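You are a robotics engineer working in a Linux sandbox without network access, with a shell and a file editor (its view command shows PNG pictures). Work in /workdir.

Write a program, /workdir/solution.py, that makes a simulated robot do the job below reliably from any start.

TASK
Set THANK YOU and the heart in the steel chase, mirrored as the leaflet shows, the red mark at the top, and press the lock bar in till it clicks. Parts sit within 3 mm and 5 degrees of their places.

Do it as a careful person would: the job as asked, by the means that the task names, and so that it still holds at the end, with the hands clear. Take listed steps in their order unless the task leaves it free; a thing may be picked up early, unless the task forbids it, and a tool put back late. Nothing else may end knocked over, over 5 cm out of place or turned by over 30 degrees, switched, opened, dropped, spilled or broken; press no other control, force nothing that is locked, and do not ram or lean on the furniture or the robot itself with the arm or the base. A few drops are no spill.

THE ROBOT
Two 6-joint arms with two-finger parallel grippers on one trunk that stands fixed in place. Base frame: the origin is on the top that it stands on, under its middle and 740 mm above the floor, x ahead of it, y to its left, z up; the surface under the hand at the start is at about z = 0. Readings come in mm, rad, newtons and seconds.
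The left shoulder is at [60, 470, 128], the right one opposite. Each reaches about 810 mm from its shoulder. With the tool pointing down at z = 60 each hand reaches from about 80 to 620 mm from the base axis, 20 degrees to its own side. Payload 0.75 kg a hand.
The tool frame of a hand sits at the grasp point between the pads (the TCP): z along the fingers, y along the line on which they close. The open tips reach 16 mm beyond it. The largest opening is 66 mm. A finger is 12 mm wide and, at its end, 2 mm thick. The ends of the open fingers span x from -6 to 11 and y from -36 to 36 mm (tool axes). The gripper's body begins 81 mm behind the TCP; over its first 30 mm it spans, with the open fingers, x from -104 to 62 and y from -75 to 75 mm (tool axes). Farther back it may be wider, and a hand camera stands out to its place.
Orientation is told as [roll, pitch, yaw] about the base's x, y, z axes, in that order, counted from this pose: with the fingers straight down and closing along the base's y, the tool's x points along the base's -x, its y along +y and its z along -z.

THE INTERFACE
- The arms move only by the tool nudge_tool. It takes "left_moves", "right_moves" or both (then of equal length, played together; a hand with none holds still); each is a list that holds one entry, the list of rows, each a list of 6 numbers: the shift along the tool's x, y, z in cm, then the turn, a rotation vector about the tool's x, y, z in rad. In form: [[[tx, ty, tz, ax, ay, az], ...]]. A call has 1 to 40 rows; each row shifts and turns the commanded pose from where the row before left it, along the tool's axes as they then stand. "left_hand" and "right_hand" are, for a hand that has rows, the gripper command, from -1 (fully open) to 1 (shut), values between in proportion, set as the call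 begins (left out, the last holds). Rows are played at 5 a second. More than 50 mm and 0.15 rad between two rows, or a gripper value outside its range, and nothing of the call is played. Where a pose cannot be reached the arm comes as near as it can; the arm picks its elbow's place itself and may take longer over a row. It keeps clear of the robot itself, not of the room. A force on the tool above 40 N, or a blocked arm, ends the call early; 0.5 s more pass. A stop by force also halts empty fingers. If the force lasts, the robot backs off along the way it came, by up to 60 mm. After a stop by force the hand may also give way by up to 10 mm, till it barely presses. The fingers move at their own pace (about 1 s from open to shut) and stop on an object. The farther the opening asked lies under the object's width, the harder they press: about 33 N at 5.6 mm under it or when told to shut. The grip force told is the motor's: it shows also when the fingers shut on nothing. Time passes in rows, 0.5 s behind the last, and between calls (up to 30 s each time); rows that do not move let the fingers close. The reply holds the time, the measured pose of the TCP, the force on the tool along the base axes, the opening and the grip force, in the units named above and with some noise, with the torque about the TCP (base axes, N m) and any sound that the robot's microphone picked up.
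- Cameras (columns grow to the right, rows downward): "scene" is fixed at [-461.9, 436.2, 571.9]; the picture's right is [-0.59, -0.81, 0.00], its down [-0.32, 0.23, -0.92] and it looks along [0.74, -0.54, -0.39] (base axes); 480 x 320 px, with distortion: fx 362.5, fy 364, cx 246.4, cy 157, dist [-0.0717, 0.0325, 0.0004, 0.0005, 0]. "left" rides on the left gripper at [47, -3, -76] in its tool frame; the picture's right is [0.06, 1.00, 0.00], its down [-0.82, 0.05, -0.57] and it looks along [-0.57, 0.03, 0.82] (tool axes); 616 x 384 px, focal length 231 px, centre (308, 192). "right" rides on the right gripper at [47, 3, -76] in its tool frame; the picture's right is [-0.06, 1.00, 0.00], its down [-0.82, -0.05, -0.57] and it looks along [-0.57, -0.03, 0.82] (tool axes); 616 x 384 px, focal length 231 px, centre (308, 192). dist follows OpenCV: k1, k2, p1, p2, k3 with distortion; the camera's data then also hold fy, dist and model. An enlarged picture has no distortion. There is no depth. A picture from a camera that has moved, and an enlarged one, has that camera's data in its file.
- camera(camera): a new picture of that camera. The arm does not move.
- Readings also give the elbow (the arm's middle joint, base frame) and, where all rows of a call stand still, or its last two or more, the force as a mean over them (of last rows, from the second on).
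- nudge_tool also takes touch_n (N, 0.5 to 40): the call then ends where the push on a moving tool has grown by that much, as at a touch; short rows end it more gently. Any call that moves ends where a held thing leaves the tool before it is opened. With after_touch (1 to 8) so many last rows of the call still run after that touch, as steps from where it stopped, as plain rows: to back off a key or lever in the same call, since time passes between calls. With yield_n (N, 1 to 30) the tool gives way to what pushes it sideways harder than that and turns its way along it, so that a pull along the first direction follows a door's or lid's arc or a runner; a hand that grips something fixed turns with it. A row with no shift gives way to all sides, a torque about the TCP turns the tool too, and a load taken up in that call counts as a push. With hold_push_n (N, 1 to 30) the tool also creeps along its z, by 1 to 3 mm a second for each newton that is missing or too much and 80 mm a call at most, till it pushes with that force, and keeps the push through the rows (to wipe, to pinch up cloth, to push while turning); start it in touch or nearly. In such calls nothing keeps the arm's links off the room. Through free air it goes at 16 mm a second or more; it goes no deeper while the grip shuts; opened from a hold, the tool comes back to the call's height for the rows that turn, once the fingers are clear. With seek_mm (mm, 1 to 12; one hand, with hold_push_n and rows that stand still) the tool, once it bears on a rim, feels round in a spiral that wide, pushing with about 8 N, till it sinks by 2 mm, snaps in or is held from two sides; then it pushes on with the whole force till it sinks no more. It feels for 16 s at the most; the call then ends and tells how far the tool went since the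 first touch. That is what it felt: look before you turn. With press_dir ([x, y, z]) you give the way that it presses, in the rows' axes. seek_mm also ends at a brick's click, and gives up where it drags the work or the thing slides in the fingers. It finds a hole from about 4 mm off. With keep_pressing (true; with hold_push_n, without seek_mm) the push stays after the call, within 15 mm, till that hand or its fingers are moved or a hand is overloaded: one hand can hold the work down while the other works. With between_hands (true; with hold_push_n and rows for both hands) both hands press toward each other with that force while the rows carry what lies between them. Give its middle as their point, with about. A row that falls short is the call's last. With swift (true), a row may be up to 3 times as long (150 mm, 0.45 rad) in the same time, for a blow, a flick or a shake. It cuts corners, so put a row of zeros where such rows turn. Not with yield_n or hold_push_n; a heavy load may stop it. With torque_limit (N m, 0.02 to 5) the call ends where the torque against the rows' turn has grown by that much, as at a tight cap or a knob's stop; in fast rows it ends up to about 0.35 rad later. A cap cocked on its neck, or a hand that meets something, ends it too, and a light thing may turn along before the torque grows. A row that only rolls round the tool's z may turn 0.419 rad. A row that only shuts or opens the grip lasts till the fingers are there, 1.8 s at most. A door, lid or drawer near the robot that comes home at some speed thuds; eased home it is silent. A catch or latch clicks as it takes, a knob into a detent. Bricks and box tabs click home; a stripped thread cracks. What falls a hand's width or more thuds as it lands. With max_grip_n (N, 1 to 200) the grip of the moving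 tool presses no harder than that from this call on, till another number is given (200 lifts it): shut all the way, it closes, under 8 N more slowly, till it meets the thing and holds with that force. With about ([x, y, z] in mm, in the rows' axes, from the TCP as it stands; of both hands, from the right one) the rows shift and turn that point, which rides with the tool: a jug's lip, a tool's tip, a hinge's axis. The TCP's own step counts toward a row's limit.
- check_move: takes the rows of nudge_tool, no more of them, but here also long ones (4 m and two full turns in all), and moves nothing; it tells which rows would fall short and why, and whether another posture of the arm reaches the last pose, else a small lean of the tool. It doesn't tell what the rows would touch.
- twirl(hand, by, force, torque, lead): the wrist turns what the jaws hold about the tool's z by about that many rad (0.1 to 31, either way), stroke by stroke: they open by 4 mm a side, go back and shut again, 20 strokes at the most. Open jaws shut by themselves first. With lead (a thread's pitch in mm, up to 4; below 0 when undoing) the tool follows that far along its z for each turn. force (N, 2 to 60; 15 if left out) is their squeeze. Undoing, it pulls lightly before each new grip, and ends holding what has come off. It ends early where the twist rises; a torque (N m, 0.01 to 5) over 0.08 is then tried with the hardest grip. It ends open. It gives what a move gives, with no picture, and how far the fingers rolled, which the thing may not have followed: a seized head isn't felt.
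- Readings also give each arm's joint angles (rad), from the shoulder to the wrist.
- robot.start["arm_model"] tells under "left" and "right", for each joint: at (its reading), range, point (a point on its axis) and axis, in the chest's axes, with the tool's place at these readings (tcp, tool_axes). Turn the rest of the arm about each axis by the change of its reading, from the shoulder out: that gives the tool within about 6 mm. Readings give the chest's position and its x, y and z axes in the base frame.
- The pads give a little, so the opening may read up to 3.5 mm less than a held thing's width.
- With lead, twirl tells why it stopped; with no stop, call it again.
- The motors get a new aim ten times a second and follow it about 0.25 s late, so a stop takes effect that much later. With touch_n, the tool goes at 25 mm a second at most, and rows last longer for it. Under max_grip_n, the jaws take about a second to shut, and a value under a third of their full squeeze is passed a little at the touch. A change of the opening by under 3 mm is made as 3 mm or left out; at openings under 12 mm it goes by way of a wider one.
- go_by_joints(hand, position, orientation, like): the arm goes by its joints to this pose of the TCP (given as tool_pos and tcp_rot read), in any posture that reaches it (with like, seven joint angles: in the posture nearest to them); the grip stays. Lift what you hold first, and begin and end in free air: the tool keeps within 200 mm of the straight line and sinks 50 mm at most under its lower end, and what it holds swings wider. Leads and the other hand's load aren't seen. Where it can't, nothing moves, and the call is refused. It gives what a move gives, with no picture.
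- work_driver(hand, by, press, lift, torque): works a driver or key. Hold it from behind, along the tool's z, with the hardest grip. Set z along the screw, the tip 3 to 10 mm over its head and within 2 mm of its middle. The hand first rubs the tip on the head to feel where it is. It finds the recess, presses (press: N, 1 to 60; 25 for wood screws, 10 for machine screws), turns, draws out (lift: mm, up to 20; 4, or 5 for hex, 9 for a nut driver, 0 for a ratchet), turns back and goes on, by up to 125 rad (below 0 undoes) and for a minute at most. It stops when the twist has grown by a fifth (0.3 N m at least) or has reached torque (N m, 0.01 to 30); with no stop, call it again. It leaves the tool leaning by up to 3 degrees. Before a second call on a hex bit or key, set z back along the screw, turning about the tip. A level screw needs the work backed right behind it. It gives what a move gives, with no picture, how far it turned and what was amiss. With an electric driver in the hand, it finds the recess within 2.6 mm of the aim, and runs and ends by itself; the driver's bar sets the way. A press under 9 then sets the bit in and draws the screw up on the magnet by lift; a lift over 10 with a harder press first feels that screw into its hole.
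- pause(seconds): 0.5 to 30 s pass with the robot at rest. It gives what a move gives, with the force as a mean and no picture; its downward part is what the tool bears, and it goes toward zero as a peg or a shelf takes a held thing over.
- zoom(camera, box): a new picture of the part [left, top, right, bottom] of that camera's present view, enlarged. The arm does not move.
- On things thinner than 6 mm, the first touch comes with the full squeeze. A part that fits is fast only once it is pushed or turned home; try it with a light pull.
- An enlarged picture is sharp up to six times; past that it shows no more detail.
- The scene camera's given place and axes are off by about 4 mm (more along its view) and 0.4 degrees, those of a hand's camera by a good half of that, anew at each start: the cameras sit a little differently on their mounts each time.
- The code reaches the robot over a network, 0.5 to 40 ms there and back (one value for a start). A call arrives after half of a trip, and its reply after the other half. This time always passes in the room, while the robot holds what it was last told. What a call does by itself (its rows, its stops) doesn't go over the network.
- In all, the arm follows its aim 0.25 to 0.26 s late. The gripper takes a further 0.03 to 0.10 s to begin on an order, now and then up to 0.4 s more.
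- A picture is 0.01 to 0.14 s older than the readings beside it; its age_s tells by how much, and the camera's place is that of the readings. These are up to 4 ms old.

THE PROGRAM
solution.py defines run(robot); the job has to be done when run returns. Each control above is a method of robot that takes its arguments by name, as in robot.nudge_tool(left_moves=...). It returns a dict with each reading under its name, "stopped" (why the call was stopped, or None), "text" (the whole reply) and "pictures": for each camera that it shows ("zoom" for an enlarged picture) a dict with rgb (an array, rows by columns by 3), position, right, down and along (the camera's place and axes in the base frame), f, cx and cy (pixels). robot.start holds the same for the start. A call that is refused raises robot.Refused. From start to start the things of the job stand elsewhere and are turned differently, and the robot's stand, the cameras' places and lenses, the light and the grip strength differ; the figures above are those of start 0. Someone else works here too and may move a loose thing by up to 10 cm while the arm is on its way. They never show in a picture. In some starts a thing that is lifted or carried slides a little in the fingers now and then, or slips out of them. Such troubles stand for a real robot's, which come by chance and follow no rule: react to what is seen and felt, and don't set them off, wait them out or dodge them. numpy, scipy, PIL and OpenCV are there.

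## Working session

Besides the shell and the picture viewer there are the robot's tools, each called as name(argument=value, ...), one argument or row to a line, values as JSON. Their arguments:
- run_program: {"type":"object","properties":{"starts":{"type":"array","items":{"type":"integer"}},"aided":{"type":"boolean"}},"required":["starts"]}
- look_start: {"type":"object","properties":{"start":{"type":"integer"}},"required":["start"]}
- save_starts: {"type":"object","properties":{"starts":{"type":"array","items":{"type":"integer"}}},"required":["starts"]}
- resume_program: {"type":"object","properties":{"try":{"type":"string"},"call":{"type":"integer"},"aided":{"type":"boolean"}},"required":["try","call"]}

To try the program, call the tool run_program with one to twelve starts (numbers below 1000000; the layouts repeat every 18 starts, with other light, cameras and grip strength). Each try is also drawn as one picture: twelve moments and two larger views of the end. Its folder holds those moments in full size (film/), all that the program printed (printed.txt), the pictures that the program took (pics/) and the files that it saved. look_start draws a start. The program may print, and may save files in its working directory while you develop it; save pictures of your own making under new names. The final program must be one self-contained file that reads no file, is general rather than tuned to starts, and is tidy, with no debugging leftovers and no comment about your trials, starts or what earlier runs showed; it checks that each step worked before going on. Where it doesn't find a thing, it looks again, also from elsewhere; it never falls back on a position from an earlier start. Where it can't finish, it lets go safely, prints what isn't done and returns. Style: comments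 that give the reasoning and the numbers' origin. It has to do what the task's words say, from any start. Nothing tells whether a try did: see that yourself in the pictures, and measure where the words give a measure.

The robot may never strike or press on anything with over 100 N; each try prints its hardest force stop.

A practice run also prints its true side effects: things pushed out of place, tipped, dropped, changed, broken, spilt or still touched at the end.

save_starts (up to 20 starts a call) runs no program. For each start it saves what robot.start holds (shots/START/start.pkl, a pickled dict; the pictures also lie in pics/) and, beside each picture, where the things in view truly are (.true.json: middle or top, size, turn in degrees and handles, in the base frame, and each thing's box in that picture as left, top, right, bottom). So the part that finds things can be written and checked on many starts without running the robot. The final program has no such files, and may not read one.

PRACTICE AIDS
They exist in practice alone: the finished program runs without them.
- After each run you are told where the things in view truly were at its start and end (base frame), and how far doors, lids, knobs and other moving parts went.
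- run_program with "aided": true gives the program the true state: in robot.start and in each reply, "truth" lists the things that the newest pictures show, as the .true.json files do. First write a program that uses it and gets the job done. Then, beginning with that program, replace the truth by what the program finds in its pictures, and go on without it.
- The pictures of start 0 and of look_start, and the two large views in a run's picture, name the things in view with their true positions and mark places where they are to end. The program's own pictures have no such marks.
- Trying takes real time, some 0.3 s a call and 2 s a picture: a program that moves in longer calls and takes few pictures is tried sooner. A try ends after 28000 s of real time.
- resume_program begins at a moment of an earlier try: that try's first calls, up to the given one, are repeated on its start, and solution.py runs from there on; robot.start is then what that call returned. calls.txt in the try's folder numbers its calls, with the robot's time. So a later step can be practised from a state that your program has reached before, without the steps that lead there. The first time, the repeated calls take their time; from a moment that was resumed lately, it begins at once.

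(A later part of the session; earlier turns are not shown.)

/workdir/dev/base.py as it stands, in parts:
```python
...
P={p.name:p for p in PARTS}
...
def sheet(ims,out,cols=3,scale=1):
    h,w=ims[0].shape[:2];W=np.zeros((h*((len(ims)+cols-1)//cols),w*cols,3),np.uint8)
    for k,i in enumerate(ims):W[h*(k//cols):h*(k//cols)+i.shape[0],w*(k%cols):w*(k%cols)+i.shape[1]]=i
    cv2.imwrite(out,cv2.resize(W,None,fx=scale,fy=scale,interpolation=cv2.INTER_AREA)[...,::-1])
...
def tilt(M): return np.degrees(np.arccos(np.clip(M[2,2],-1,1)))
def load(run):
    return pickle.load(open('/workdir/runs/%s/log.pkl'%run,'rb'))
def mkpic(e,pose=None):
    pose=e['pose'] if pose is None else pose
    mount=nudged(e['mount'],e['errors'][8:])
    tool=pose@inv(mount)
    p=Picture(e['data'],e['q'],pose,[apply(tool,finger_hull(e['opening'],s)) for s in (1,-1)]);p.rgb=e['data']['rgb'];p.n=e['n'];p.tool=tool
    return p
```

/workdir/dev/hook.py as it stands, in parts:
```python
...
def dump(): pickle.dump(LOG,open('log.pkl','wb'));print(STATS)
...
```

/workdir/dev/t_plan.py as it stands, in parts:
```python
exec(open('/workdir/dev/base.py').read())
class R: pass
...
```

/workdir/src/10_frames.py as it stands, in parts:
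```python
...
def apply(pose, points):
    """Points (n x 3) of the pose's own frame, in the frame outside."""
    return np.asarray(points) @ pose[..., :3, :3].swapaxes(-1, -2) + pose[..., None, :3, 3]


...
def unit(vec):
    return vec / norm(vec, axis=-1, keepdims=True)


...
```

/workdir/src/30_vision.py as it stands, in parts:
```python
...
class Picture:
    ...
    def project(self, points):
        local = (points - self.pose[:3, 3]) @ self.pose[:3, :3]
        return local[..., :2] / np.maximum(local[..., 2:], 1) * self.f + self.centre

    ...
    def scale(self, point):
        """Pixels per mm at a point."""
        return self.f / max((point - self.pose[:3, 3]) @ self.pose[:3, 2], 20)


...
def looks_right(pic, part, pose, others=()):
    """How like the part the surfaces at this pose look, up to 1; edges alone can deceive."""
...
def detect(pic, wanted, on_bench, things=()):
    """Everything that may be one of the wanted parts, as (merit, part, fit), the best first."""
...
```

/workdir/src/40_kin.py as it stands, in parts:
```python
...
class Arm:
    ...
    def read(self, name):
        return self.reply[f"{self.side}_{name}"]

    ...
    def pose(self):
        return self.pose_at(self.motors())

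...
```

```bash
cd /workdir; cat src/60_bench.py
```

```text
# ----------------------------------------------------------------------------
# The bench: moving over it and finding the things on it.
# ----------------------------------------------------------------------------

def on_bench(point):
    """The part of the bench that the arms work on, short of the leaflet and its pictures."""
    return -60 < point[0] < 570 and abs(point[1]) < 560


def sweep(near):
    """Points that cover the bench in pictures of 240 by 380 mm, the nearest first."""
    points = np.mgrid[80:460:4j, -385:385:6j, 20:21].reshape(3, -1).T
    return points[np.argsort(norm(points - near, axis=1))]


def misfit(part, pose):
    """The step from the part's place to its pose in the chase's frame."""
    steps = gap(part.places, pose)
    return steps[norm(steps[:, 3:], axis=1).argmin()]


class Bench:
    """The arms, and what they have seen of the things on the bench."""

    def __init__(self, robot):
        self.arms = [Arm(robot, "left"), Arm(robot, "right")]
        self.calibration = Calibration(self.arms)
        self.fixtures = [(FIXTURES, np.eye(4))]
        self.loose = {}                     # the loose parts' poses, as last seen
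        self.set = {}                       # the poses of those in the chase, in its frame
        self.held = None                    # the part in the working arm's hand
        self.working = None                 # the arm that is not parked
        self.suspects = []                  # (score, place) of what had only the edges of a part

    @property
    def chase(self):
        return self.calibration.chase

    def forme(self, chase):
        """The chase at this pose and the parts set in it, as (shape, pose) pairs."""
        return [(CHASE, chase)] + [(part, chase @ pose) for part, pose in self.set.items()]

    def things(self, but=None):
        forme = [] if self.calibration.first_chase is None else self.forme(self.chase)
        return [thing for thing in forme + list(self.loose.items()) if thing[0] is not but]

    def travel(self, arm, goal, load=np.zeros((0, 3)), **options):
        """Go up, across and down; load holds the corners of a held part, in the tool's frame.

        Across, all of the hand and its load passes 14 mm over the highest thing on the bench,
        and no higher, so that a part that slips out hasn't far to fall. The hand turns only
        180 mm or more from the mast, as its body sweeps round by 130 mm.
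        """
        if self.working not in (arm, None):
            self.park(self.working)
        self.working = arm
        if arm.command is None:
            arm.anchor()
        start, points = arm.aim, np.vstack([hand_points(66), load])
        tops = [apply(pose, shape.corners)[:, 2].max() for shape, pose in self.things()]
        over = max([BOARD + FLOOR + FACE] + tops) + 14
        way = np.concatenate([[start, start], arm.between(start, goal, 10), [goal]])
        if norm(gap(start, goal)[3:]) > 0.3 or norm(gap(start, goal)[:2]) > 60:
            way[1:-1, :2, 3] *= np.maximum(180 / norm(way[1:-1, :2, 3], axis=1, keepdims=True), 1)
        way[:, 2, 3] += np.maximum(over - apply(way, points)[..., 2].min(1), 0)
        arm.arrive(*way, goal, **options)

    def park(self, arm):
        """Out of the other arm's way, over its own end of the bench."""
        self.working = arm
        self.travel(arm, frame(TOOL_DOWN, (290, 0.9 * arm.shoulder[1], 170)), within=30)
        self.working = None

    def view(self, target, distance, sight=-Z, arms=None, heading=None):
        """Bring a camera to that distance from the target, looking nearly along sight.

        heading is the wish for the tool's x. Returns the arm, or None if neither gets there.
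        """
        best = (np.inf, None, None)
        sights = ATTITUDES @ SIGHT
        for arm in arms or self.arms:
            poses = frame(ATTITUDES, target - distance * sights - ATTITUDES @ arm.mount()[:3, 3])
            cost = 0.3 * arm.strain(poses) + (norm(sights - sight, axis=1) / 0.25) ** 2
            cost += 0.3 * abs(arm.motors_for(poses) - arm.goal).max(1) + (arm is not self.working)
            if heading is not None:
                cost += (norm(ATTITUDES[:, :, 0] - heading, axis=1) / 0.4) ** 2
            points = apply(poses, hand_points(66))
            cost[(room(points, self.fixtures) < 20) | (points[..., 2].min(1) < 65)] = np.inf
            if cost.min() < best[0]:
                best = (cost.min(), arm, poses[cost.argmin()])
        _, arm, pose = best
        if arm:
            try:
                self.travel(arm, pose, opening=66, within=30, rest=3)
            except Halted:
                return None
        return arm

    def find_chase(self, near):
        for target in [near, *sweep(near)]:
            arm = self.view(target, 320)
            if arm:
                pic = arm.picture()
                for guess in guess_chase(pic, on_bench):
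                    fit = track(pic, CHASE, guess, spread((4, 4, 8), (2, 2, 6)), self.forme(guess)[1:])
                    if fit.score > 0.65 and fit.seen > 500:
                        self.calibration.start_chase(fit.pose)
                        return
        raise Unfinished("the chase was not found")

    def calibrate(self, arm):
        """View the chase with the hand turned and leaning every way."""
        target = apply(self.chase, [RIM * Z])[0]
        out = unit((target - arm.shoulder) * (1, 1, 0))
        across = np.cross(Z, out)
        views = [(290, 0.4 * out, -out), (250, 0.2 * out + 0.4 * across, -across),
                 (250, 0.4 * out, out), (250, 0.2 * out - 0.4 * across, across), (200, 0.1 * out, -out)]
        seen = 0
        for distance, slant, heading in views:
            if self.view(target, distance, unit(slant - Z), [arm], heading):
                seen += self.calibration.see_chase(arm, arm.picture(target, 230), self.things(CHASE))
        return seen >= 4

    def get_bearings(self):
        for arm in self.arms:
            seen = self.calibration.see_fingers(arm, arm.picture(apply(arm.pose, [10 * Z])[0], 70))
            self.park(arm)
            if not seen:
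                self.calibration.see_fingers(arm, arm.picture(apply(arm.pose, [10 * Z])[0], 70))
        # The search begins where both arms reach, for that is where the work has to lie.
        self.find_chase(np.array([300, 0, 20]))
        self.fixtures += [(BOARD_SHAPE, self.chase), (LEAFLET, self.chase @ LEAFLET_STAND)]
        for arm in sorted(self.arms, key=lambda arm: arm is not self.working):
            if not self.calibrate(arm):
                self.find_chase(self.chase[:3, 3])
                if not self.calibrate(arm):
                    raise Unfinished(f"the {arm.side} camera did not make out the chase")
        self.fixtures[1:] = [(BOARD_SHAPE, self.chase), (LEAFLET, self.chase @ LEAFLET_STAND)]

    def notice(self, pic):
        """Enter the loose parts that the picture shows, and return them."""
        wanted = [part for part in PARTS if part not in self.set and part is not self.held]
        forme, seen = self.forme(self.chase), {}
        for merit, part, fit in detect(pic, wanted, on_bench, forme):
            middle = apply(fit.pose, [part.middle])
            if room(middle, forme[1:] + list(seen.items())) < 3:
                continue                    # that place is taken by a better match
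            if merit > 0.65:
                seen.setdefault(part, fit.pose)
            elif fit.score > 0.5:
                self.suspects.append((fit.score, middle[0]))
        self.loose.update(seen)
        return seen

    def searches(self, near):
        """Views to search by, as (target, distance, sight): from above first, then slanted.

        A block that lies on its side shows its type only to a slanted view from that side.
        """
        slants = [unit(np.array([np.cos(a), np.sin(a), -1])) for a in np.array([0, 2, 4, 1, 3, 5]) * np.pi / 3]
        self.suspects, visited = [], []
        for target in [near, *sweep(near)]:
            yield target, 320, -Z
        for _, place in sorted(self.suspects, key=lambda suspect: -suspect[0]):
            if room(place[None], self.things(CHASE)) > 12 and all(norm(place - v) > 40 for v in visited):
                visited.append(place)
                yield place, 200, -Z
                yield from ((place, 200, sight) for sight in slants)
        for sight in slants:
            for target in sweep(near):
                yield target, 300, sight

    def locate(self, near):
        """Search till every part's place is known."""
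        def missing():
            return [part.name for part in PARTS if part not in {**self.loose, **self.set}]

        for target, distance, sight in self.searches(near):
            if not missing():
                return
            arm = self.view(target, distance, sight)
            if arm:
                self.notice(arm.picture(target, 0.75 * distance))
        if missing():
            raise Unfinished("not found: " + ", ".join(missing()))

    def look_closely(self, part, arm, tool):
        """See the part from just behind a tool pose, so that the same errors hold for both."""
        target, span = apply(self.loose[part], [part.middle])[0], 70 + part.size[0]
        if not self.view(target, 100 + 0.6 * span, tool[:3, :3] @ SIGHT, [arm], tool[:3, 0]):
            return False
        pic, last = arm.picture(target, span), self.loose.pop(part)
        if part not in self.notice(pic):
            fit = track(pic, part, last, spread(4, 4), self.things())
            if merit_of(pic, part, fit, self.things()) < 0.5:
                self.locate(target)
                return False
            self.loose[part] = fit.pose
        return True

    def see_forme(self):
        """A picture of the chase from above that bears out where the chase is."""
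        for distance in (220, 260, 300):
            target = apply(self.chase, [RIM * Z])[0]
            arm = self.view(target, distance)
            if arm:
                pic = arm.picture(target, 0.85 * distance)
                if self.calibration.see_chase(arm, pic, self.things(CHASE)):
                    return pic
            self.calibration.loosen_chase(3, 2)
            if distance == 260:
                self.find_chase(target)
        raise Unfinished("the chase was lost from sight")

    def check(self):
        """Measure the parts in the chase; one that isn't at its place counts as loose again."""
        self.calibration.loosen_chase(0.7, 0.3)
        pic = self.see_forme()
        for part, pose in list(self.set.items())[::-1]:
            others = self.things(part)
            # A block has room to drop flat, but a bar may hang with one end on the rim.
            cov = spread((2, 2, 0.3), (0.3, 0.3, 2)) if part.ink else spread(2, (0.3, 2, 1), self.chase[:3, :3])
            pose = shift((0, 0, FLOOR - pose[2, 3])) @ levelled(part, pose)
            fit = track(pic, part, self.chase @ pose, cov, others)
            self.set[part] = inv(self.chase) @ fit.pose
            if merit_of(pic, part, fit, others) < 0.4 or not near_place(part, self.set[part]):
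                del self.set[part]
        self.locate(self.chase[:3, 3])


def near_place(part, pose):
    """Whether a part stands so that the pushes still to come will bring it home."""
    slack = (5, 18 if part is SPACER else 5, 3.5, 6 * DEG, 3 * DEG, 8 * DEG)
    return (abs(misfit(part, pose)) < slack).all()
```

```bash
cd /workdir; cat src/70_job.py; ls runs
```

```text
# ----------------------------------------------------------------------------
# The job.
# ----------------------------------------------------------------------------

class Job(Bench):
    """Sets the parts one by one, each step chosen from what was last seen and felt."""

    def __init__(self, robot):
        super().__init__(robot)
        self.grasp = None                   # the tool's pose in the held part's frame

    @property
    def due(self):
        return next((part for part in PARTS if part not in self.set), None)

    def plan(self, part, holds, rest):
        """Straight into the chase if the part is due and that is easy, else upright onto a stage.

        A part on its side (rest) that no hand can stand up from there is first laid elsewhere.
        """
        things = self.fixtures + self.things(part)
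        around = [thing for thing in things if thing[0] is not CHASE and thing[0] not in self.set]
        stages = self.fixtures[1][1] @ STAGES
        every = [(0, arm, grasp) for arm in self.arms for grasp in grasps_of(part)]
        plan = plan_direct(part, holds * (part is self.due and not self.blockers(part)), self.chase, around)
        if plan.cost > 5:
            finals = [plan_direct(part, [hold], self.chase, self.fixtures)[:3] for hold in every]
            staged = plan_staged(part, holds, np.eye(4), [hold for hold in finals if hold[0] < 12],
                                 stages, things)
            plan = plan if plan.cost < staged.cost + 3 else staged
        if plan.cost > 12 and rest[2, 2] < 0.5:
            slanted = [hold for hold in every
                       if max(lean_of(hold[2]), lean_of(rest @ hold[2])) < 50 * DEG]
            laid = plan_staged(part, holds, rest, slanted, stages, things)
            plan = plan if plan.cost < laid.cost + 6 else laid
        return plan

    def plan_pick(self, part, play):
        """The plan for a loose part, with the fingers play mm wider than it as they come down."""
        pose, holds = self.loose[part], []
        # Heights are 3 mm unsure from afar; what counts is the hand's height over the part's foot.
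        sunk = min(room(apply(pose, part.corners), self.fixtures), 0)
        things = [(shape, shift(sunk * Z) @ at) for shape, at in self.fixtures] + self.things(part)
        for arm in self.arms:
            for grasp in grasps_of(part):
                cost = effort(arm, (pose @ grasp)[None], grasp_width(part, grasp) + play, things)[0]
                if cost < np.inf:
                    holds.append((cost + 0.3 * (arm is not self.working), arm, grasp))
        return self.plan(part, holds, frame(levelled(part, pose)[:3, :3]))

    def blockers(self, but):
        """Loose parts that lie in or on the chase."""
        cavity = [(Shape("cavity", [((-60, -54, 0), (60, 54, 99))], 1), self.chase)]
        return [part for part, pose in self.loose.items() if part is not but
                and room(apply(pose, part.edges[:, :3]), cavity) < 0]

    def choose(self):
        """The part to take next, with its plan and the fingers' play.

        That is the part that is due, unless another lies in the chase or hems it in.
        """
        due = self.due
        neighbours = sorted((norm(pose[:3, 3] - self.loose[due][:3, 3]), part.name, part)
                            for part, pose in self.loose.items() if part is not due)
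        for part in (self.blockers(due) or [due]) + [part for far, _, part in neighbours if far < 110]:
            for play in (14, 7):
                plan = self.plan_pick(part, play)
                if plan.cost < np.inf:
                    return part, plan, play
        raise Unfinished(f"no hand can take the {due.name} from where it lies")

    def pick(self):
        """Take the next part, unless a closer look shows that it has to be planned anew."""
        part, plan, play = self.choose()
        arm, aimed = plan.arm, self.loose[part] @ plan.grasp
        if not self.look_closely(part, arm, aimed):
            return
        if near_place(part, inv(self.chase) @ self.loose[part]):
            self.set[part] = inv(self.chase) @ self.loose.pop(part)
            return
        plan = self.plan_pick(part, play)
        if plan.arm is not arm or norm(gap(aimed, self.loose[part] @ plan.grasp)[:3]) > 40:
            return
        width = grasp_width(part, plan.grasp)
        self.travel(arm, shift(22 * Z) @ self.loose[part] @ plan.grasp, opening=width + play, within=3)
        # A last look, with the fingertips just over the part: it may have been moved.
        fit = track(arm.picture(), part, self.loose[part], spread(2, 2), self.things(part))
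        if fit.score < 0.5:
            return
        self.loose[part], tool = fit.pose, fit.pose @ plan.grasp
        arm.arrive(shift(17 * Z) @ tool, within=play / 8)
        arm.go(tool, pace=8)
        if norm(gap(arm.pose, tool)[:3]) > 5:           # a finger has met something
            return
        arm.arrive(tool)
        arm.grip(0)
        if abs(arm.opening - width) > 4:
            arm.grip(min(max(width, arm.opening) + play, 66))
            return
        self.held, self.grasp = part, inv(self.loose.pop(part)) @ arm.pose
        arm.go(shift(20 * Z) @ arm.aim, pace=10)

    def see_held(self, arm):
        """Measure the grasp, and tell how far it was off: the part may slide in the fingers."""
        pic, before = arm.picture(), self.grasp
        tool = pic.pose @ inv(arm.mount())
        for mm, deg in ((2, 3), (5, 15)):
            fit = track(pic, self.held, tool @ inv(before), spread((mm, 1, mm), (1.5, deg, 2), tool[:3, :3]))
            if fit.score > 0.55:
                self.grasp = inv(fit.pose) @ tool
                break
        step = gap(inv(before), inv(self.grasp))
        return pic, norm(step[:3]) > 4 or norm(step[3:]) > 5 * DEG

    def carry(self, arm, goal, **options):
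        self.travel(arm, goal @ self.grasp, apply(inv(self.grasp), self.held.corners), **options)

    def release(self, arm, play):
        """Open by play mm and draw back; returns the part's pose as it was let go."""
        pose, opening = arm.pose @ inv(self.grasp), arm.opening + play
        self.held = None
        arm.grip(opening)
        arm.go(shift(30 * Z) @ arm.aim, pace=15)
        return pose

    def deliver(self):
        """Take the held part to the chase, or to a stage where it can be taken better."""
        arm, part = self.working, self.held
        rest = frame(levelled(part, arm.pose @ inv(self.grasp))[:3, :3])
        plan = self.plan(part, [(0, arm, self.grasp)], rest)
        if plan.final:
            self.set_in(arm, plan.goal)
        elif plan.cost < np.inf:
            self.carry(arm, shift(14 * Z) @ plan.goal, within=3)
            pic, slid = self.see_held(arm)
            self.notice(pic)
            if not slid and room(apply(plan.goal, part.edges[:, :3]), self.things()) > 8:
                self.put_down(arm)
        else:
            self.put_down(arm)

    def put_down(self, arm):
        """Lower the held part to 1.5 mm over what is under it, and let go."""
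        part, drops = self.held, np.arange(0, 150, 0.5)
        poses = shift(np.outer(-drops, Z)) @ arm.aim
        points = np.vstack([apply(inv(self.grasp), np.vstack([part.corners, part.edges[::3, :3]])),
                            hand_points(arm.opening)])
        free = room(apply(poses, points), self.fixtures + self.things())
        arm.arrive(poses[np.argmax(free < 1.5)], pace=8)
        self.loose[part] = levelled(part, self.release(arm, 12))

    def way_in(self, part):
        """Offsets from the part's place (x, y, z in mm and a tilt about y) that lead it home.

        The arm is too soft to hit gaps of 1 mm, so the part comes down 4 mm short and is pushed
        against its neighbours, 2.5 mm beyond where it meets them. The first offset is free.
        """
        x, y = np.min([np.zeros(6)] + [misfit(*entry) for entry in self.set.items()], axis=0)[:2] - 4
        push = 3.7
        if part is SPACER:      # one end first; the fingers need 13 mm between it and the row
            return [(-3.5, y - 9, 11, 5), (3, y - 9, 11, 5), (3, y - 9, 2, 0), (2, y - 9, -0.5, 0)]
        if part is LOCK:        # over the rim against the row, then one end first
            return [(-3.5, y, 18, 4), (-3.5, push, 18, 4), (-3.5, push, 11, 4), (3, push, 11, 4),
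                    (3, push, 4, 0), (2, 2.5, 0.5, 0)]
        if part.name in ("K", "heart"):     # the last of a row meets its neighbour over the rim
            return [(x, y, 16, 0), (push, y, 16, 0), (push, y, 2.5, 0), (push, push, 2.5, 0),
                    (2.5, 2.5, -0.5, 0)]
        return [(x, y, 3, 0), (push, push, 3, 0), (2.5, 2.5, -0.5, 0)]

    def set_in(self, arm, place):
        part = self.held
        offsets = np.array(self.way_in(part), float)
        way = shift(place[:3, 3] + offsets[:, :3]) @ spin(Y, offsets[:, 3] * DEG) @ frame(place[:3, :3])
        above = shift((FACE + 12 - offsets[0, 2]) * Z) @ way[0]
        self.carry(arm, self.chase @ above, within=3)
        pic, slid = self.see_held(arm)
        if slid:
            return
        self.calibration.loosen_chase(0.3, 0.1)
        hidden = self.things(CHASE) + [(part, pic.pose @ inv(arm.mount()) @ inv(self.grasp))]
        if not self.calibration.see_chase(arm, pic, hidden):
            self.see_forme()
            self.carry(arm, self.chase @ above, within=3)
        tools = self.chase @ way @ self.grasp
        arm.arrive(shift(-6 * Z) @ self.chase @ above @ self.grasp)
        for i, tool in enumerate(tools):
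            arm.go(tool, pace=3 if i else 8)
            # Friction holds it up by 4 mm at most; higher, it stands on the rim or a neighbour.
            if gap(tool, arm.pose)[2] > (6 if i < len(tools) - 1 else 4.5):
                arm.go(shift(25 * Z) @ arm.aim, pace=10)
                return
        self.set[part] = inv(self.chase) @ self.release(arm, 7)
        self.check()

    def fingertips(self, point):
        """The arm and tool pose that put upright fingertips, side by side along the rows, there."""
        rots = self.chase[:3, :3] @ turn(np.outer((90 * DEG, -90 * DEG), Z)) @ TOOL_DOWN
        tools = frame(rots, apply(self.chase, [point]) - rots @ TIP)
        return min(((effort(arm, tool[None], 40, self.fixtures)[0], arm, tool)
                    for arm in self.arms for tool in tools), key=lambda way: way[0])[1:]

    def push_spacer(self):
        """Two fingertips 40 mm apart keep it square as they push it and the row above it home."""
        # The fingers' narrow sides meet the spacer's edge 7 mm from the middle of their tips.
        arm, touch = self.fingertips(self.set[SPACER][:3, 3] + (0, -9 - 7, 7))
        along, way = self.chase[:3, 1], 1 - misfit(SPACER, self.set[SPACER])[1]
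        self.travel(arm, shift(22 * Z - 5 * along) @ touch, opening=40)
        arm.arrive(shift(-5 * along) @ touch, pace=10)
        arm.go(shift((way + 4) * along) @ touch, pace=4)
        self.set[SPACER] = shift(way * Y) @ self.set[SPACER]
        back = shift((way - 5) * along) @ touch
        arm.go(back, shift(30 * Z) @ back, pace=15)
        self.check()

    def press_lock(self):
        """Press on the handle, harder and harder till the catch is heard."""
        arm, touch = self.fingertips(self.set[LOCK][:3, 3] + LOCK.size[2] * Z)
        self.travel(arm, shift(16 * Z) @ touch, opening=14)
        arm.go(shift(4 * Z) @ touch, pace=5)
        for newtons in (12, 20, 30):
            if not self.clicked:
                arm.press(hold_push_n=newtons)
        if not self.clicked:        # beyond 30 N only the command's depth presses; 40 N stop it
            arm.press(depth=20)
        arm.anchor()

    @property
    def clicked(self):
        return any(arm.clicked for arm in self.arms)

    def recover(self):
        """After a stop: feel whether the part is still held, and if not, look for it."""
        arm = self.working
        if arm is None:
            return
        where = arm.pose[:3, 3] * (1, 1, 0) + 20 * Z
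        arm.play([], rest=5)
        if self.held and abs(arm.opening - grasp_width(self.held, self.grasp)) > 4:
            self.held = None
            arm.go(shift(50 * Z) @ arm.aim)
        if not self.held:
            self.locate(where)

    def step(self):
        """Do the next thing; returns True when there is nothing more to do."""
        if self.held:
            self.deliver()
        elif SPACER in self.set and misfit(SPACER, self.set[SPACER])[1] < -3:
            self.push_spacer()
        elif self.due:
            self.pick()
        elif not self.clicked:
            self.press_lock()
        else:
            return True
        return False

    def work(self):
        self.get_bearings()
        self.locate(self.chase[:3, 3])
        halted = False
        for _ in range(120):        # a smooth job takes about 30 steps
            try:
                if halted:
                    self.recover()
                halted = False
                if self.step():
                    return
            except Halted:
                halted = True
        raise Unfinished("too many attempts")

    def withdraw(self):
        """Put down what is held and take the hands out of the way."""
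        for _ in range(3):
            try:
                if self.held:
                    self.put_down(self.working)
                if self.working:
                    self.park(self.working)
                return
            except (Halted, Unfinished):
                continue


def run(robot):
    job = Job(robot)
    try:
        job.work()
        print("The type is set and the lock bar has clicked.")
    except (Unfinished, Halted) as reason:
        left = [part.name for part in PARTS if part not in job.set]
        print(f"Not done: {reason}. Not set: {', '.join(left) or 'nothing'}; the lock bar has not clicked.")
    job.withdraw()
002_start1
003_start0
004_start0
005_start0
006_start0
007_start0
007_start1
007_start2
008_start12
008_start15
008_start2
008_start3
008_start9
009_start0
010_start0
011_start1
011_start2
011_start3
011_start4
```

```bash
cd /workdir; ls -la runs/011_start*/; cat runs/011_start2/printed.txt | grep -v -e Traceback -e '^  File' -e '^    ' -e AttributeError | cut -c1-200 | head -60; df -h /workdir | tail -1; free -g
```

```text
runs/011_start1/:
total 40092
drwxr-xr-x  4 agent agent     4096 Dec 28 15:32 .
drwxr-xr-x 21 agent agent     4096 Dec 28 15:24 ..
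-rw-r--r--  1 agent agent     4528 Jan  1  1970 calls.txt
drwxr-xr-x  2 agent agent     4096 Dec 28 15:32 film
-rw-r--r--  1 agent agent  1609784 Jan  1  1970 film.png
-rw-r--r--  1 agent agent 39320836 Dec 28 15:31 log.pkl
drwxr-xr-x  2 agent agent     4096 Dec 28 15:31 pics
-rw-r--r--  1 agent agent    10641 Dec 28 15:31 printed.txt
-rw-r--r--  1 agent agent    81455 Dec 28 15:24 solution.py

runs/011_start2/:
total 138312
drwxr-xr-x  4 agent agent      4096 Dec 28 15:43 .
drwxr-xr-x 21 agent agent      4096 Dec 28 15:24 ..
-rw-r--r--  1 agent agent      9253 Jan  1  1970 calls.txt
drwxr-xr-x  2 agent agent      4096 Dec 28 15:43 film
-rw-r--r--  1 agent agent   1587759 Jan  1  1970 film.png
-rw-r--r--  1 agent agent 139909800 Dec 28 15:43 log.pkl
drwxr-xr-x  2 agent agent     16384 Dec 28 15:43 pics
-rw-r--r--  1 agent agent      4436 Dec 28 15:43 printed.txt
-rw-r--r--  1 agent agent     81455 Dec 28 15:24 solution.py

runs/011_start3/:
total 1488988
drwxr-xr-x  4 agent agent       4096 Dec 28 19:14 .
drwxr-xr-x 21 agent agent       4096 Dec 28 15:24 ..
-rw-r--r--  1 agent agent     105359 Jan  1  1970 calls.txt
drwxr-xr-x  2 agent agent       4096 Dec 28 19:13 film
-rw-r--r--  1 agent agent    1384633 Jan  1  1970 film.png
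-rw-r--r--  1 agent agent 1522940879 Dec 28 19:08 log.pkl
drwxr-xr-x  2 agent agent     135168 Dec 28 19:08 pics
-rw-r--r--  1 agent agent      44789 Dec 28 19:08 printed.txt
-rw-r--r--  1 agent agent      81455 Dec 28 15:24 solution.py

runs/011_start4/:
total 43608
drwxr-xr-x  4 agent agent     4096 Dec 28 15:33 .
drwxr-xr-x 21 agent agent     4096 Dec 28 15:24 ..
-rw-r--r--  1 agent agent     5077 Jan  1  1970 calls.txt
drwxr-xr-x  2 agent agent     4096 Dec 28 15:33 film
-rw-r--r--  1 agent agent  1532828 Jan  1  1970 film.png
-rw-r--r--  1 agent agent 42928912 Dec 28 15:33 log.pkl
drwxr-xr-x  2 agent agent     4096 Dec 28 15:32 pics
-rw-r--r--  1 agent agent    77290 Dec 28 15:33 printed.txt
-rw-r--r--  1 agent agent    81455 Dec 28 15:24 solution.py
 #1 cal left fingers True 1.00/118 innov [-2.4  0.4  5.4 -0.1 -0.   0. ] 
 #4 cal right fingers True 1.00/123 innov [ 3.7 -2.2 -1.   0.  -0.1  0. ] 
 #10 cal right chase True 0.89/1062 innov [-4.3  1.9  2.3  1.6 -1.2  0.3] chase [285.   50.4   8.9] y-92.1 t0.0
 #12 cal right chase True 1.00/1035 innov [-2.4  0.1 -0.5 -0.3  0.2  0.3] chase [283.5  51.7   8.9] y-91.2 t0.0
 #22 cal left chase True 0.91/1086 innov [12.6  2.8 -4.9  1.  -2.  -0.7] chase [283.8  49.2   8.9] y-90.5 t0.0
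 #24 cal left chase True 0.94/1041 innov [ 0.4  0.6  3.3 -0.  -0.5  0.1] chase [289.7  46.9   8.8] y-91.3 t0.0
#33 notice ['U']
#37 notice ['U']
#39 notice ['H', 'lock bar']
#41 notice ['heart', 'lock bar']
#45 notice ['spacer', 'Y', 'O', 'N']
#47 notice ['O', 'Y', 'N']
#49 notice ['U', 'heart']
#52 notice ['H', 'lock bar']
#54 notice ['heart', 'U']
#57 notice ['spacer', 'N']
#59 notice ['Y']
#62 notice ['A', 'lock bar']
#64 notice ['lock bar', 'A']
#66 notice ['H', 'lock bar']
#69 notice ['spacer', 'N', 'T']
#71 notice ['O', 'T', 'Y']
#74 notice ['heart']
#84 notice ['A']
#90 notice ['lock bar']
#92 notice ['lock bar']
#94 notice ['lock bar']
#96 notice ['lock bar']
#98 notice ['lock bar']
#100 notice ['lock bar']
#103 notice ['lock bar']
#110 notice ['A']
#114 notice ['lock bar', 'A']
#122 notice ['spacer']
#124 notice ['U', 'H']
#126 notice ['H']
#129 notice ['lock bar']
#134 notice ['spacer', 'O']
#136 notice ['Y', 'O']
#138 notice ['U', 'heart']
#140 notice ['H']
#143 notice ['heart', 'U']
#146 notice ['spacer']
#148 notice ['Y', 'U']
#151 notice ['lock bar']
#153 notice ['lock bar', 'A']
#155 notice ['H']
#158 notice ['spacer', 'O', 'T', 'N']
#160 notice ['Y', 'T', 'O']
#163 notice ['A']
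#166 notice ['spacer']
#179 notice ['N', 'U', 'O']
#181 notice ['U', 'N', 'Y']
#183 notice ['lock bar', 'U', 'heart']
#185 notice ['heart', 'U']
#187 notice ['spacer', 'N']
#189 notice ['spacer', 'N', 'O', 'T']
#191 notice ['Y', 'T', 'O']
#193 notice ['U']
#195 notice ['H']
/dev/vda        252G  4.4G   77G   6% /
               total        used        free      shared  buff/cache   available
Mem:               3           0           3           0           0           3
Swap:              0           0           0
```

```bash
cd /workdir; ls shots; python3 - <<'E'
import json,glob
for s in range(18):
    th={}
    for f in glob.glob(f'shots/{s}/pics/*.true.json'):
        d=json.load(open(f))
        L=d if isinstance(d,list) else d.get('things',d)
        for t in L: th[t['name']]=t
    print(s,' | '.join('%s %s t%d'%(n.replace('letter ','').replace(' block',''),[round(x) for x in t['centre']],t['tilt']) for n,t in th.items() if t.get('tilt',0)>8 and 'leaf' not in n), len(th))
E
```

```text
0
1
10
11
12
13
14
15
16
17
2
3
4
5
6
7
8
9
0 lock bar [422, -225, 16] t94 13
1 lock bar [427, -127, 16] t94 13
2 k [150, -236, 11] t90 | lock bar [316, -163, 16] t94 13
3 t [154, 220, 10] t90 | lock bar [495, -161, 16] t94 13
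4 heart [168, -315, 18] t16 | lock bar [337, -116, 16] t94 13
5 lock bar [482, -168, 16] t94 13
6 lock bar [427, -60, 16] t94 14
7 lock bar [407, -134, 16] t94 14
8 lock bar [447, -98, 16] t94 13
9 t [156, 215, 10] t90 | heart [174, -147, 19] t19 | lock bar [432, -237, 16] t94 13
10 k [164, -45, 16] t17 | heart [175, -153, 20] t21 | lock bar [445, -206, 16] t94 14
11 lock bar [478, -134, 16] t94 14
12 a [159, 102, 15] t24 | o [171, 298, 18] t22 | heart [167, -20, 18] t15 | lock bar [429, -185, 16] t94 14
13 u [161, -201, 16] t18 | lock bar [322, -124, 16] t94 14
14 o [164, -63, 17] t17 | lock bar [401, -134, 16] t94 12
15 lock bar [440, -172, 16] t94 13
16 a [173, -34, 19] t25 | heart [171, -113, 19] t17 | lock bar [430, -151, 16] t94 13
17 y [168, 252, 17] t24 | lock bar [483, -202, 16] t94 13
```

```bash
cd /workdir; rm runs/011_start3/log.pkl; ls runs/011_start3/pics | wc -l; cat > dev/t_lie.py <<'E'
exec(open('/workdir/dev/base.py').read())
L=load('011_start2')
pics=[e for e in L if e['kind']=='pic']
print(len(pics))
tgt=np.array([150,-236,11.])
ims=[];keep=[]
for e in pics:
    p=mkpic(e)
    px=p.project(tgt[None])[0]
    loc=(tgt-p.pose[:3,3])@p.pose[:3,:3]
    if loc[2]>0 and 30<px[0]<586 and 30<px[1]<354:
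        d=unit(tgt-p.pose[:3,3])
        s=p.scale(tgt)
        r=int(35*s)
        crop=cv2.getRectSubPix(p.rgb,(2*r,2*r),tuple(px))
        crop=cv2.resize(crop,(150,150),interpolation=cv2.INTER_CUBIC)
        cv2.putText(crop,'%d a%.0f s%.0f %.1f'%(e['n'],np.degrees(np.arctan2(d[1],d[0])),np.degrees(np.arccos(-d[2])),s),(2,12),0,0.4,(255,0,0),1)
        ims.append(crop);keep.append(e)
sheet(ims,'pics/lie.png',8)
pickle.dump(keep,open('dev/lieK.pkl','wb'))
print(len(ims), [ (k,v) for k,v in e['truth'].items() if 'k' in k.split()])
E
python3 dev/t_lie.py
```

```text
4276
196
40 [('letter k block', {'name': 'letter k block', 'centre': [150.0, -236.0, 11.0], 'size': [21.0, 32.0, 23.0], 'yaw': -119.0, 'tilt': 90, 'foot_top_z': [0.0, 21.0]})]
```

View /workdir/pics/lie.png

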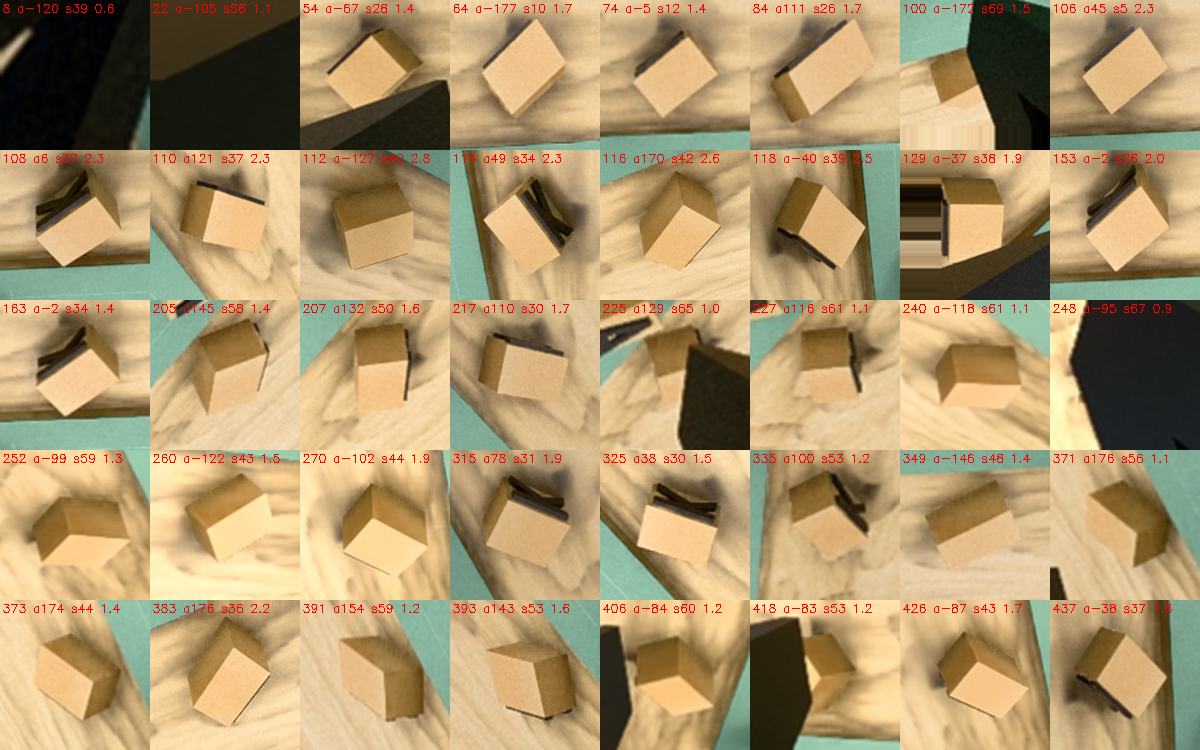

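```bash
cd /workdir; cat > dev/t_lie2.py <<'E'
exec(open('/workdir/dev/base.py').read())
K=pickle.load(open('dev/lieK.pkl','rb'))
tgt=np.array([150,-236,11.]);ims=[]
for e in K:
    if e['n'] not in (106,108,114,315): continue
    p=mkpic(e);px=p.project(tgt[None])[0];s=p.scale(tgt);r=int(30*s)
    for im in (p.rgb,np.clip(p.chroma*5,0,255).astype(np.uint8),np.clip(p.light*2,0,255).astype(np.uint8)):
        if im.ndim==2: im=np.dstack([im]*3)
        ims.append(cv2.resize(cv2.getRectSubPix(im,(2*r,2*r),tuple(px)),(300,300),interpolation=cv2.INTER_CUBIC))
    for m,part,f in detect(p,[P['K']],on_bench)[:3]:
        print(e['n'],'%.2f'%m,'%.2f'%f.score,f.seen,apply(f.pose,[part.middle]),tilt(f.pose),looks_right(p,part,f.pose))
ims=[ims[3*i+j] for j in range(3) for i in range(4)]
sheet(ims,'pics/lie.png',4)
E
python3 dev/t_lie2.py
```

```text
106 0.00 0.20 333.0 [[ 126.07 -349.18   19.77]] 35.49569830670333 0.5329397
106 0.00 0.23 289.5 [[ 136.23 -364.5    27.05]] 89.9820796688326 0.5978987
108 0.00 0.20 349.5 [[ 118.1  -248.78   22.6 ]] 0.08963712493503709 0.24894132
108 0.00 0.85 349.5 [[ 148.27 -235.11    9.45]] 89.91014111725954 0.6870733
114 0.23 0.89 349.5 [[ 148.32 -234.4     9.11]] 89.81817021654672 0.7646866
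114 0.00 0.28 349.5 [[ 123.61 -255.14   25.06]] 29.396904518171485 0.6346949
315 0.00 0.36 349.5 [[ 130.05 -258.19   25.08]] 46.37373653959163 0.61244154
315 0.00 0.75 349.5 [[ 149.95 -235.04    7.8 ]] 90.07874579724728 0.6639799
315 0.00 0.25 297.0 [[ 237.48 -280.71   20.6 ]] 89.98876769497569 0.4597573
```

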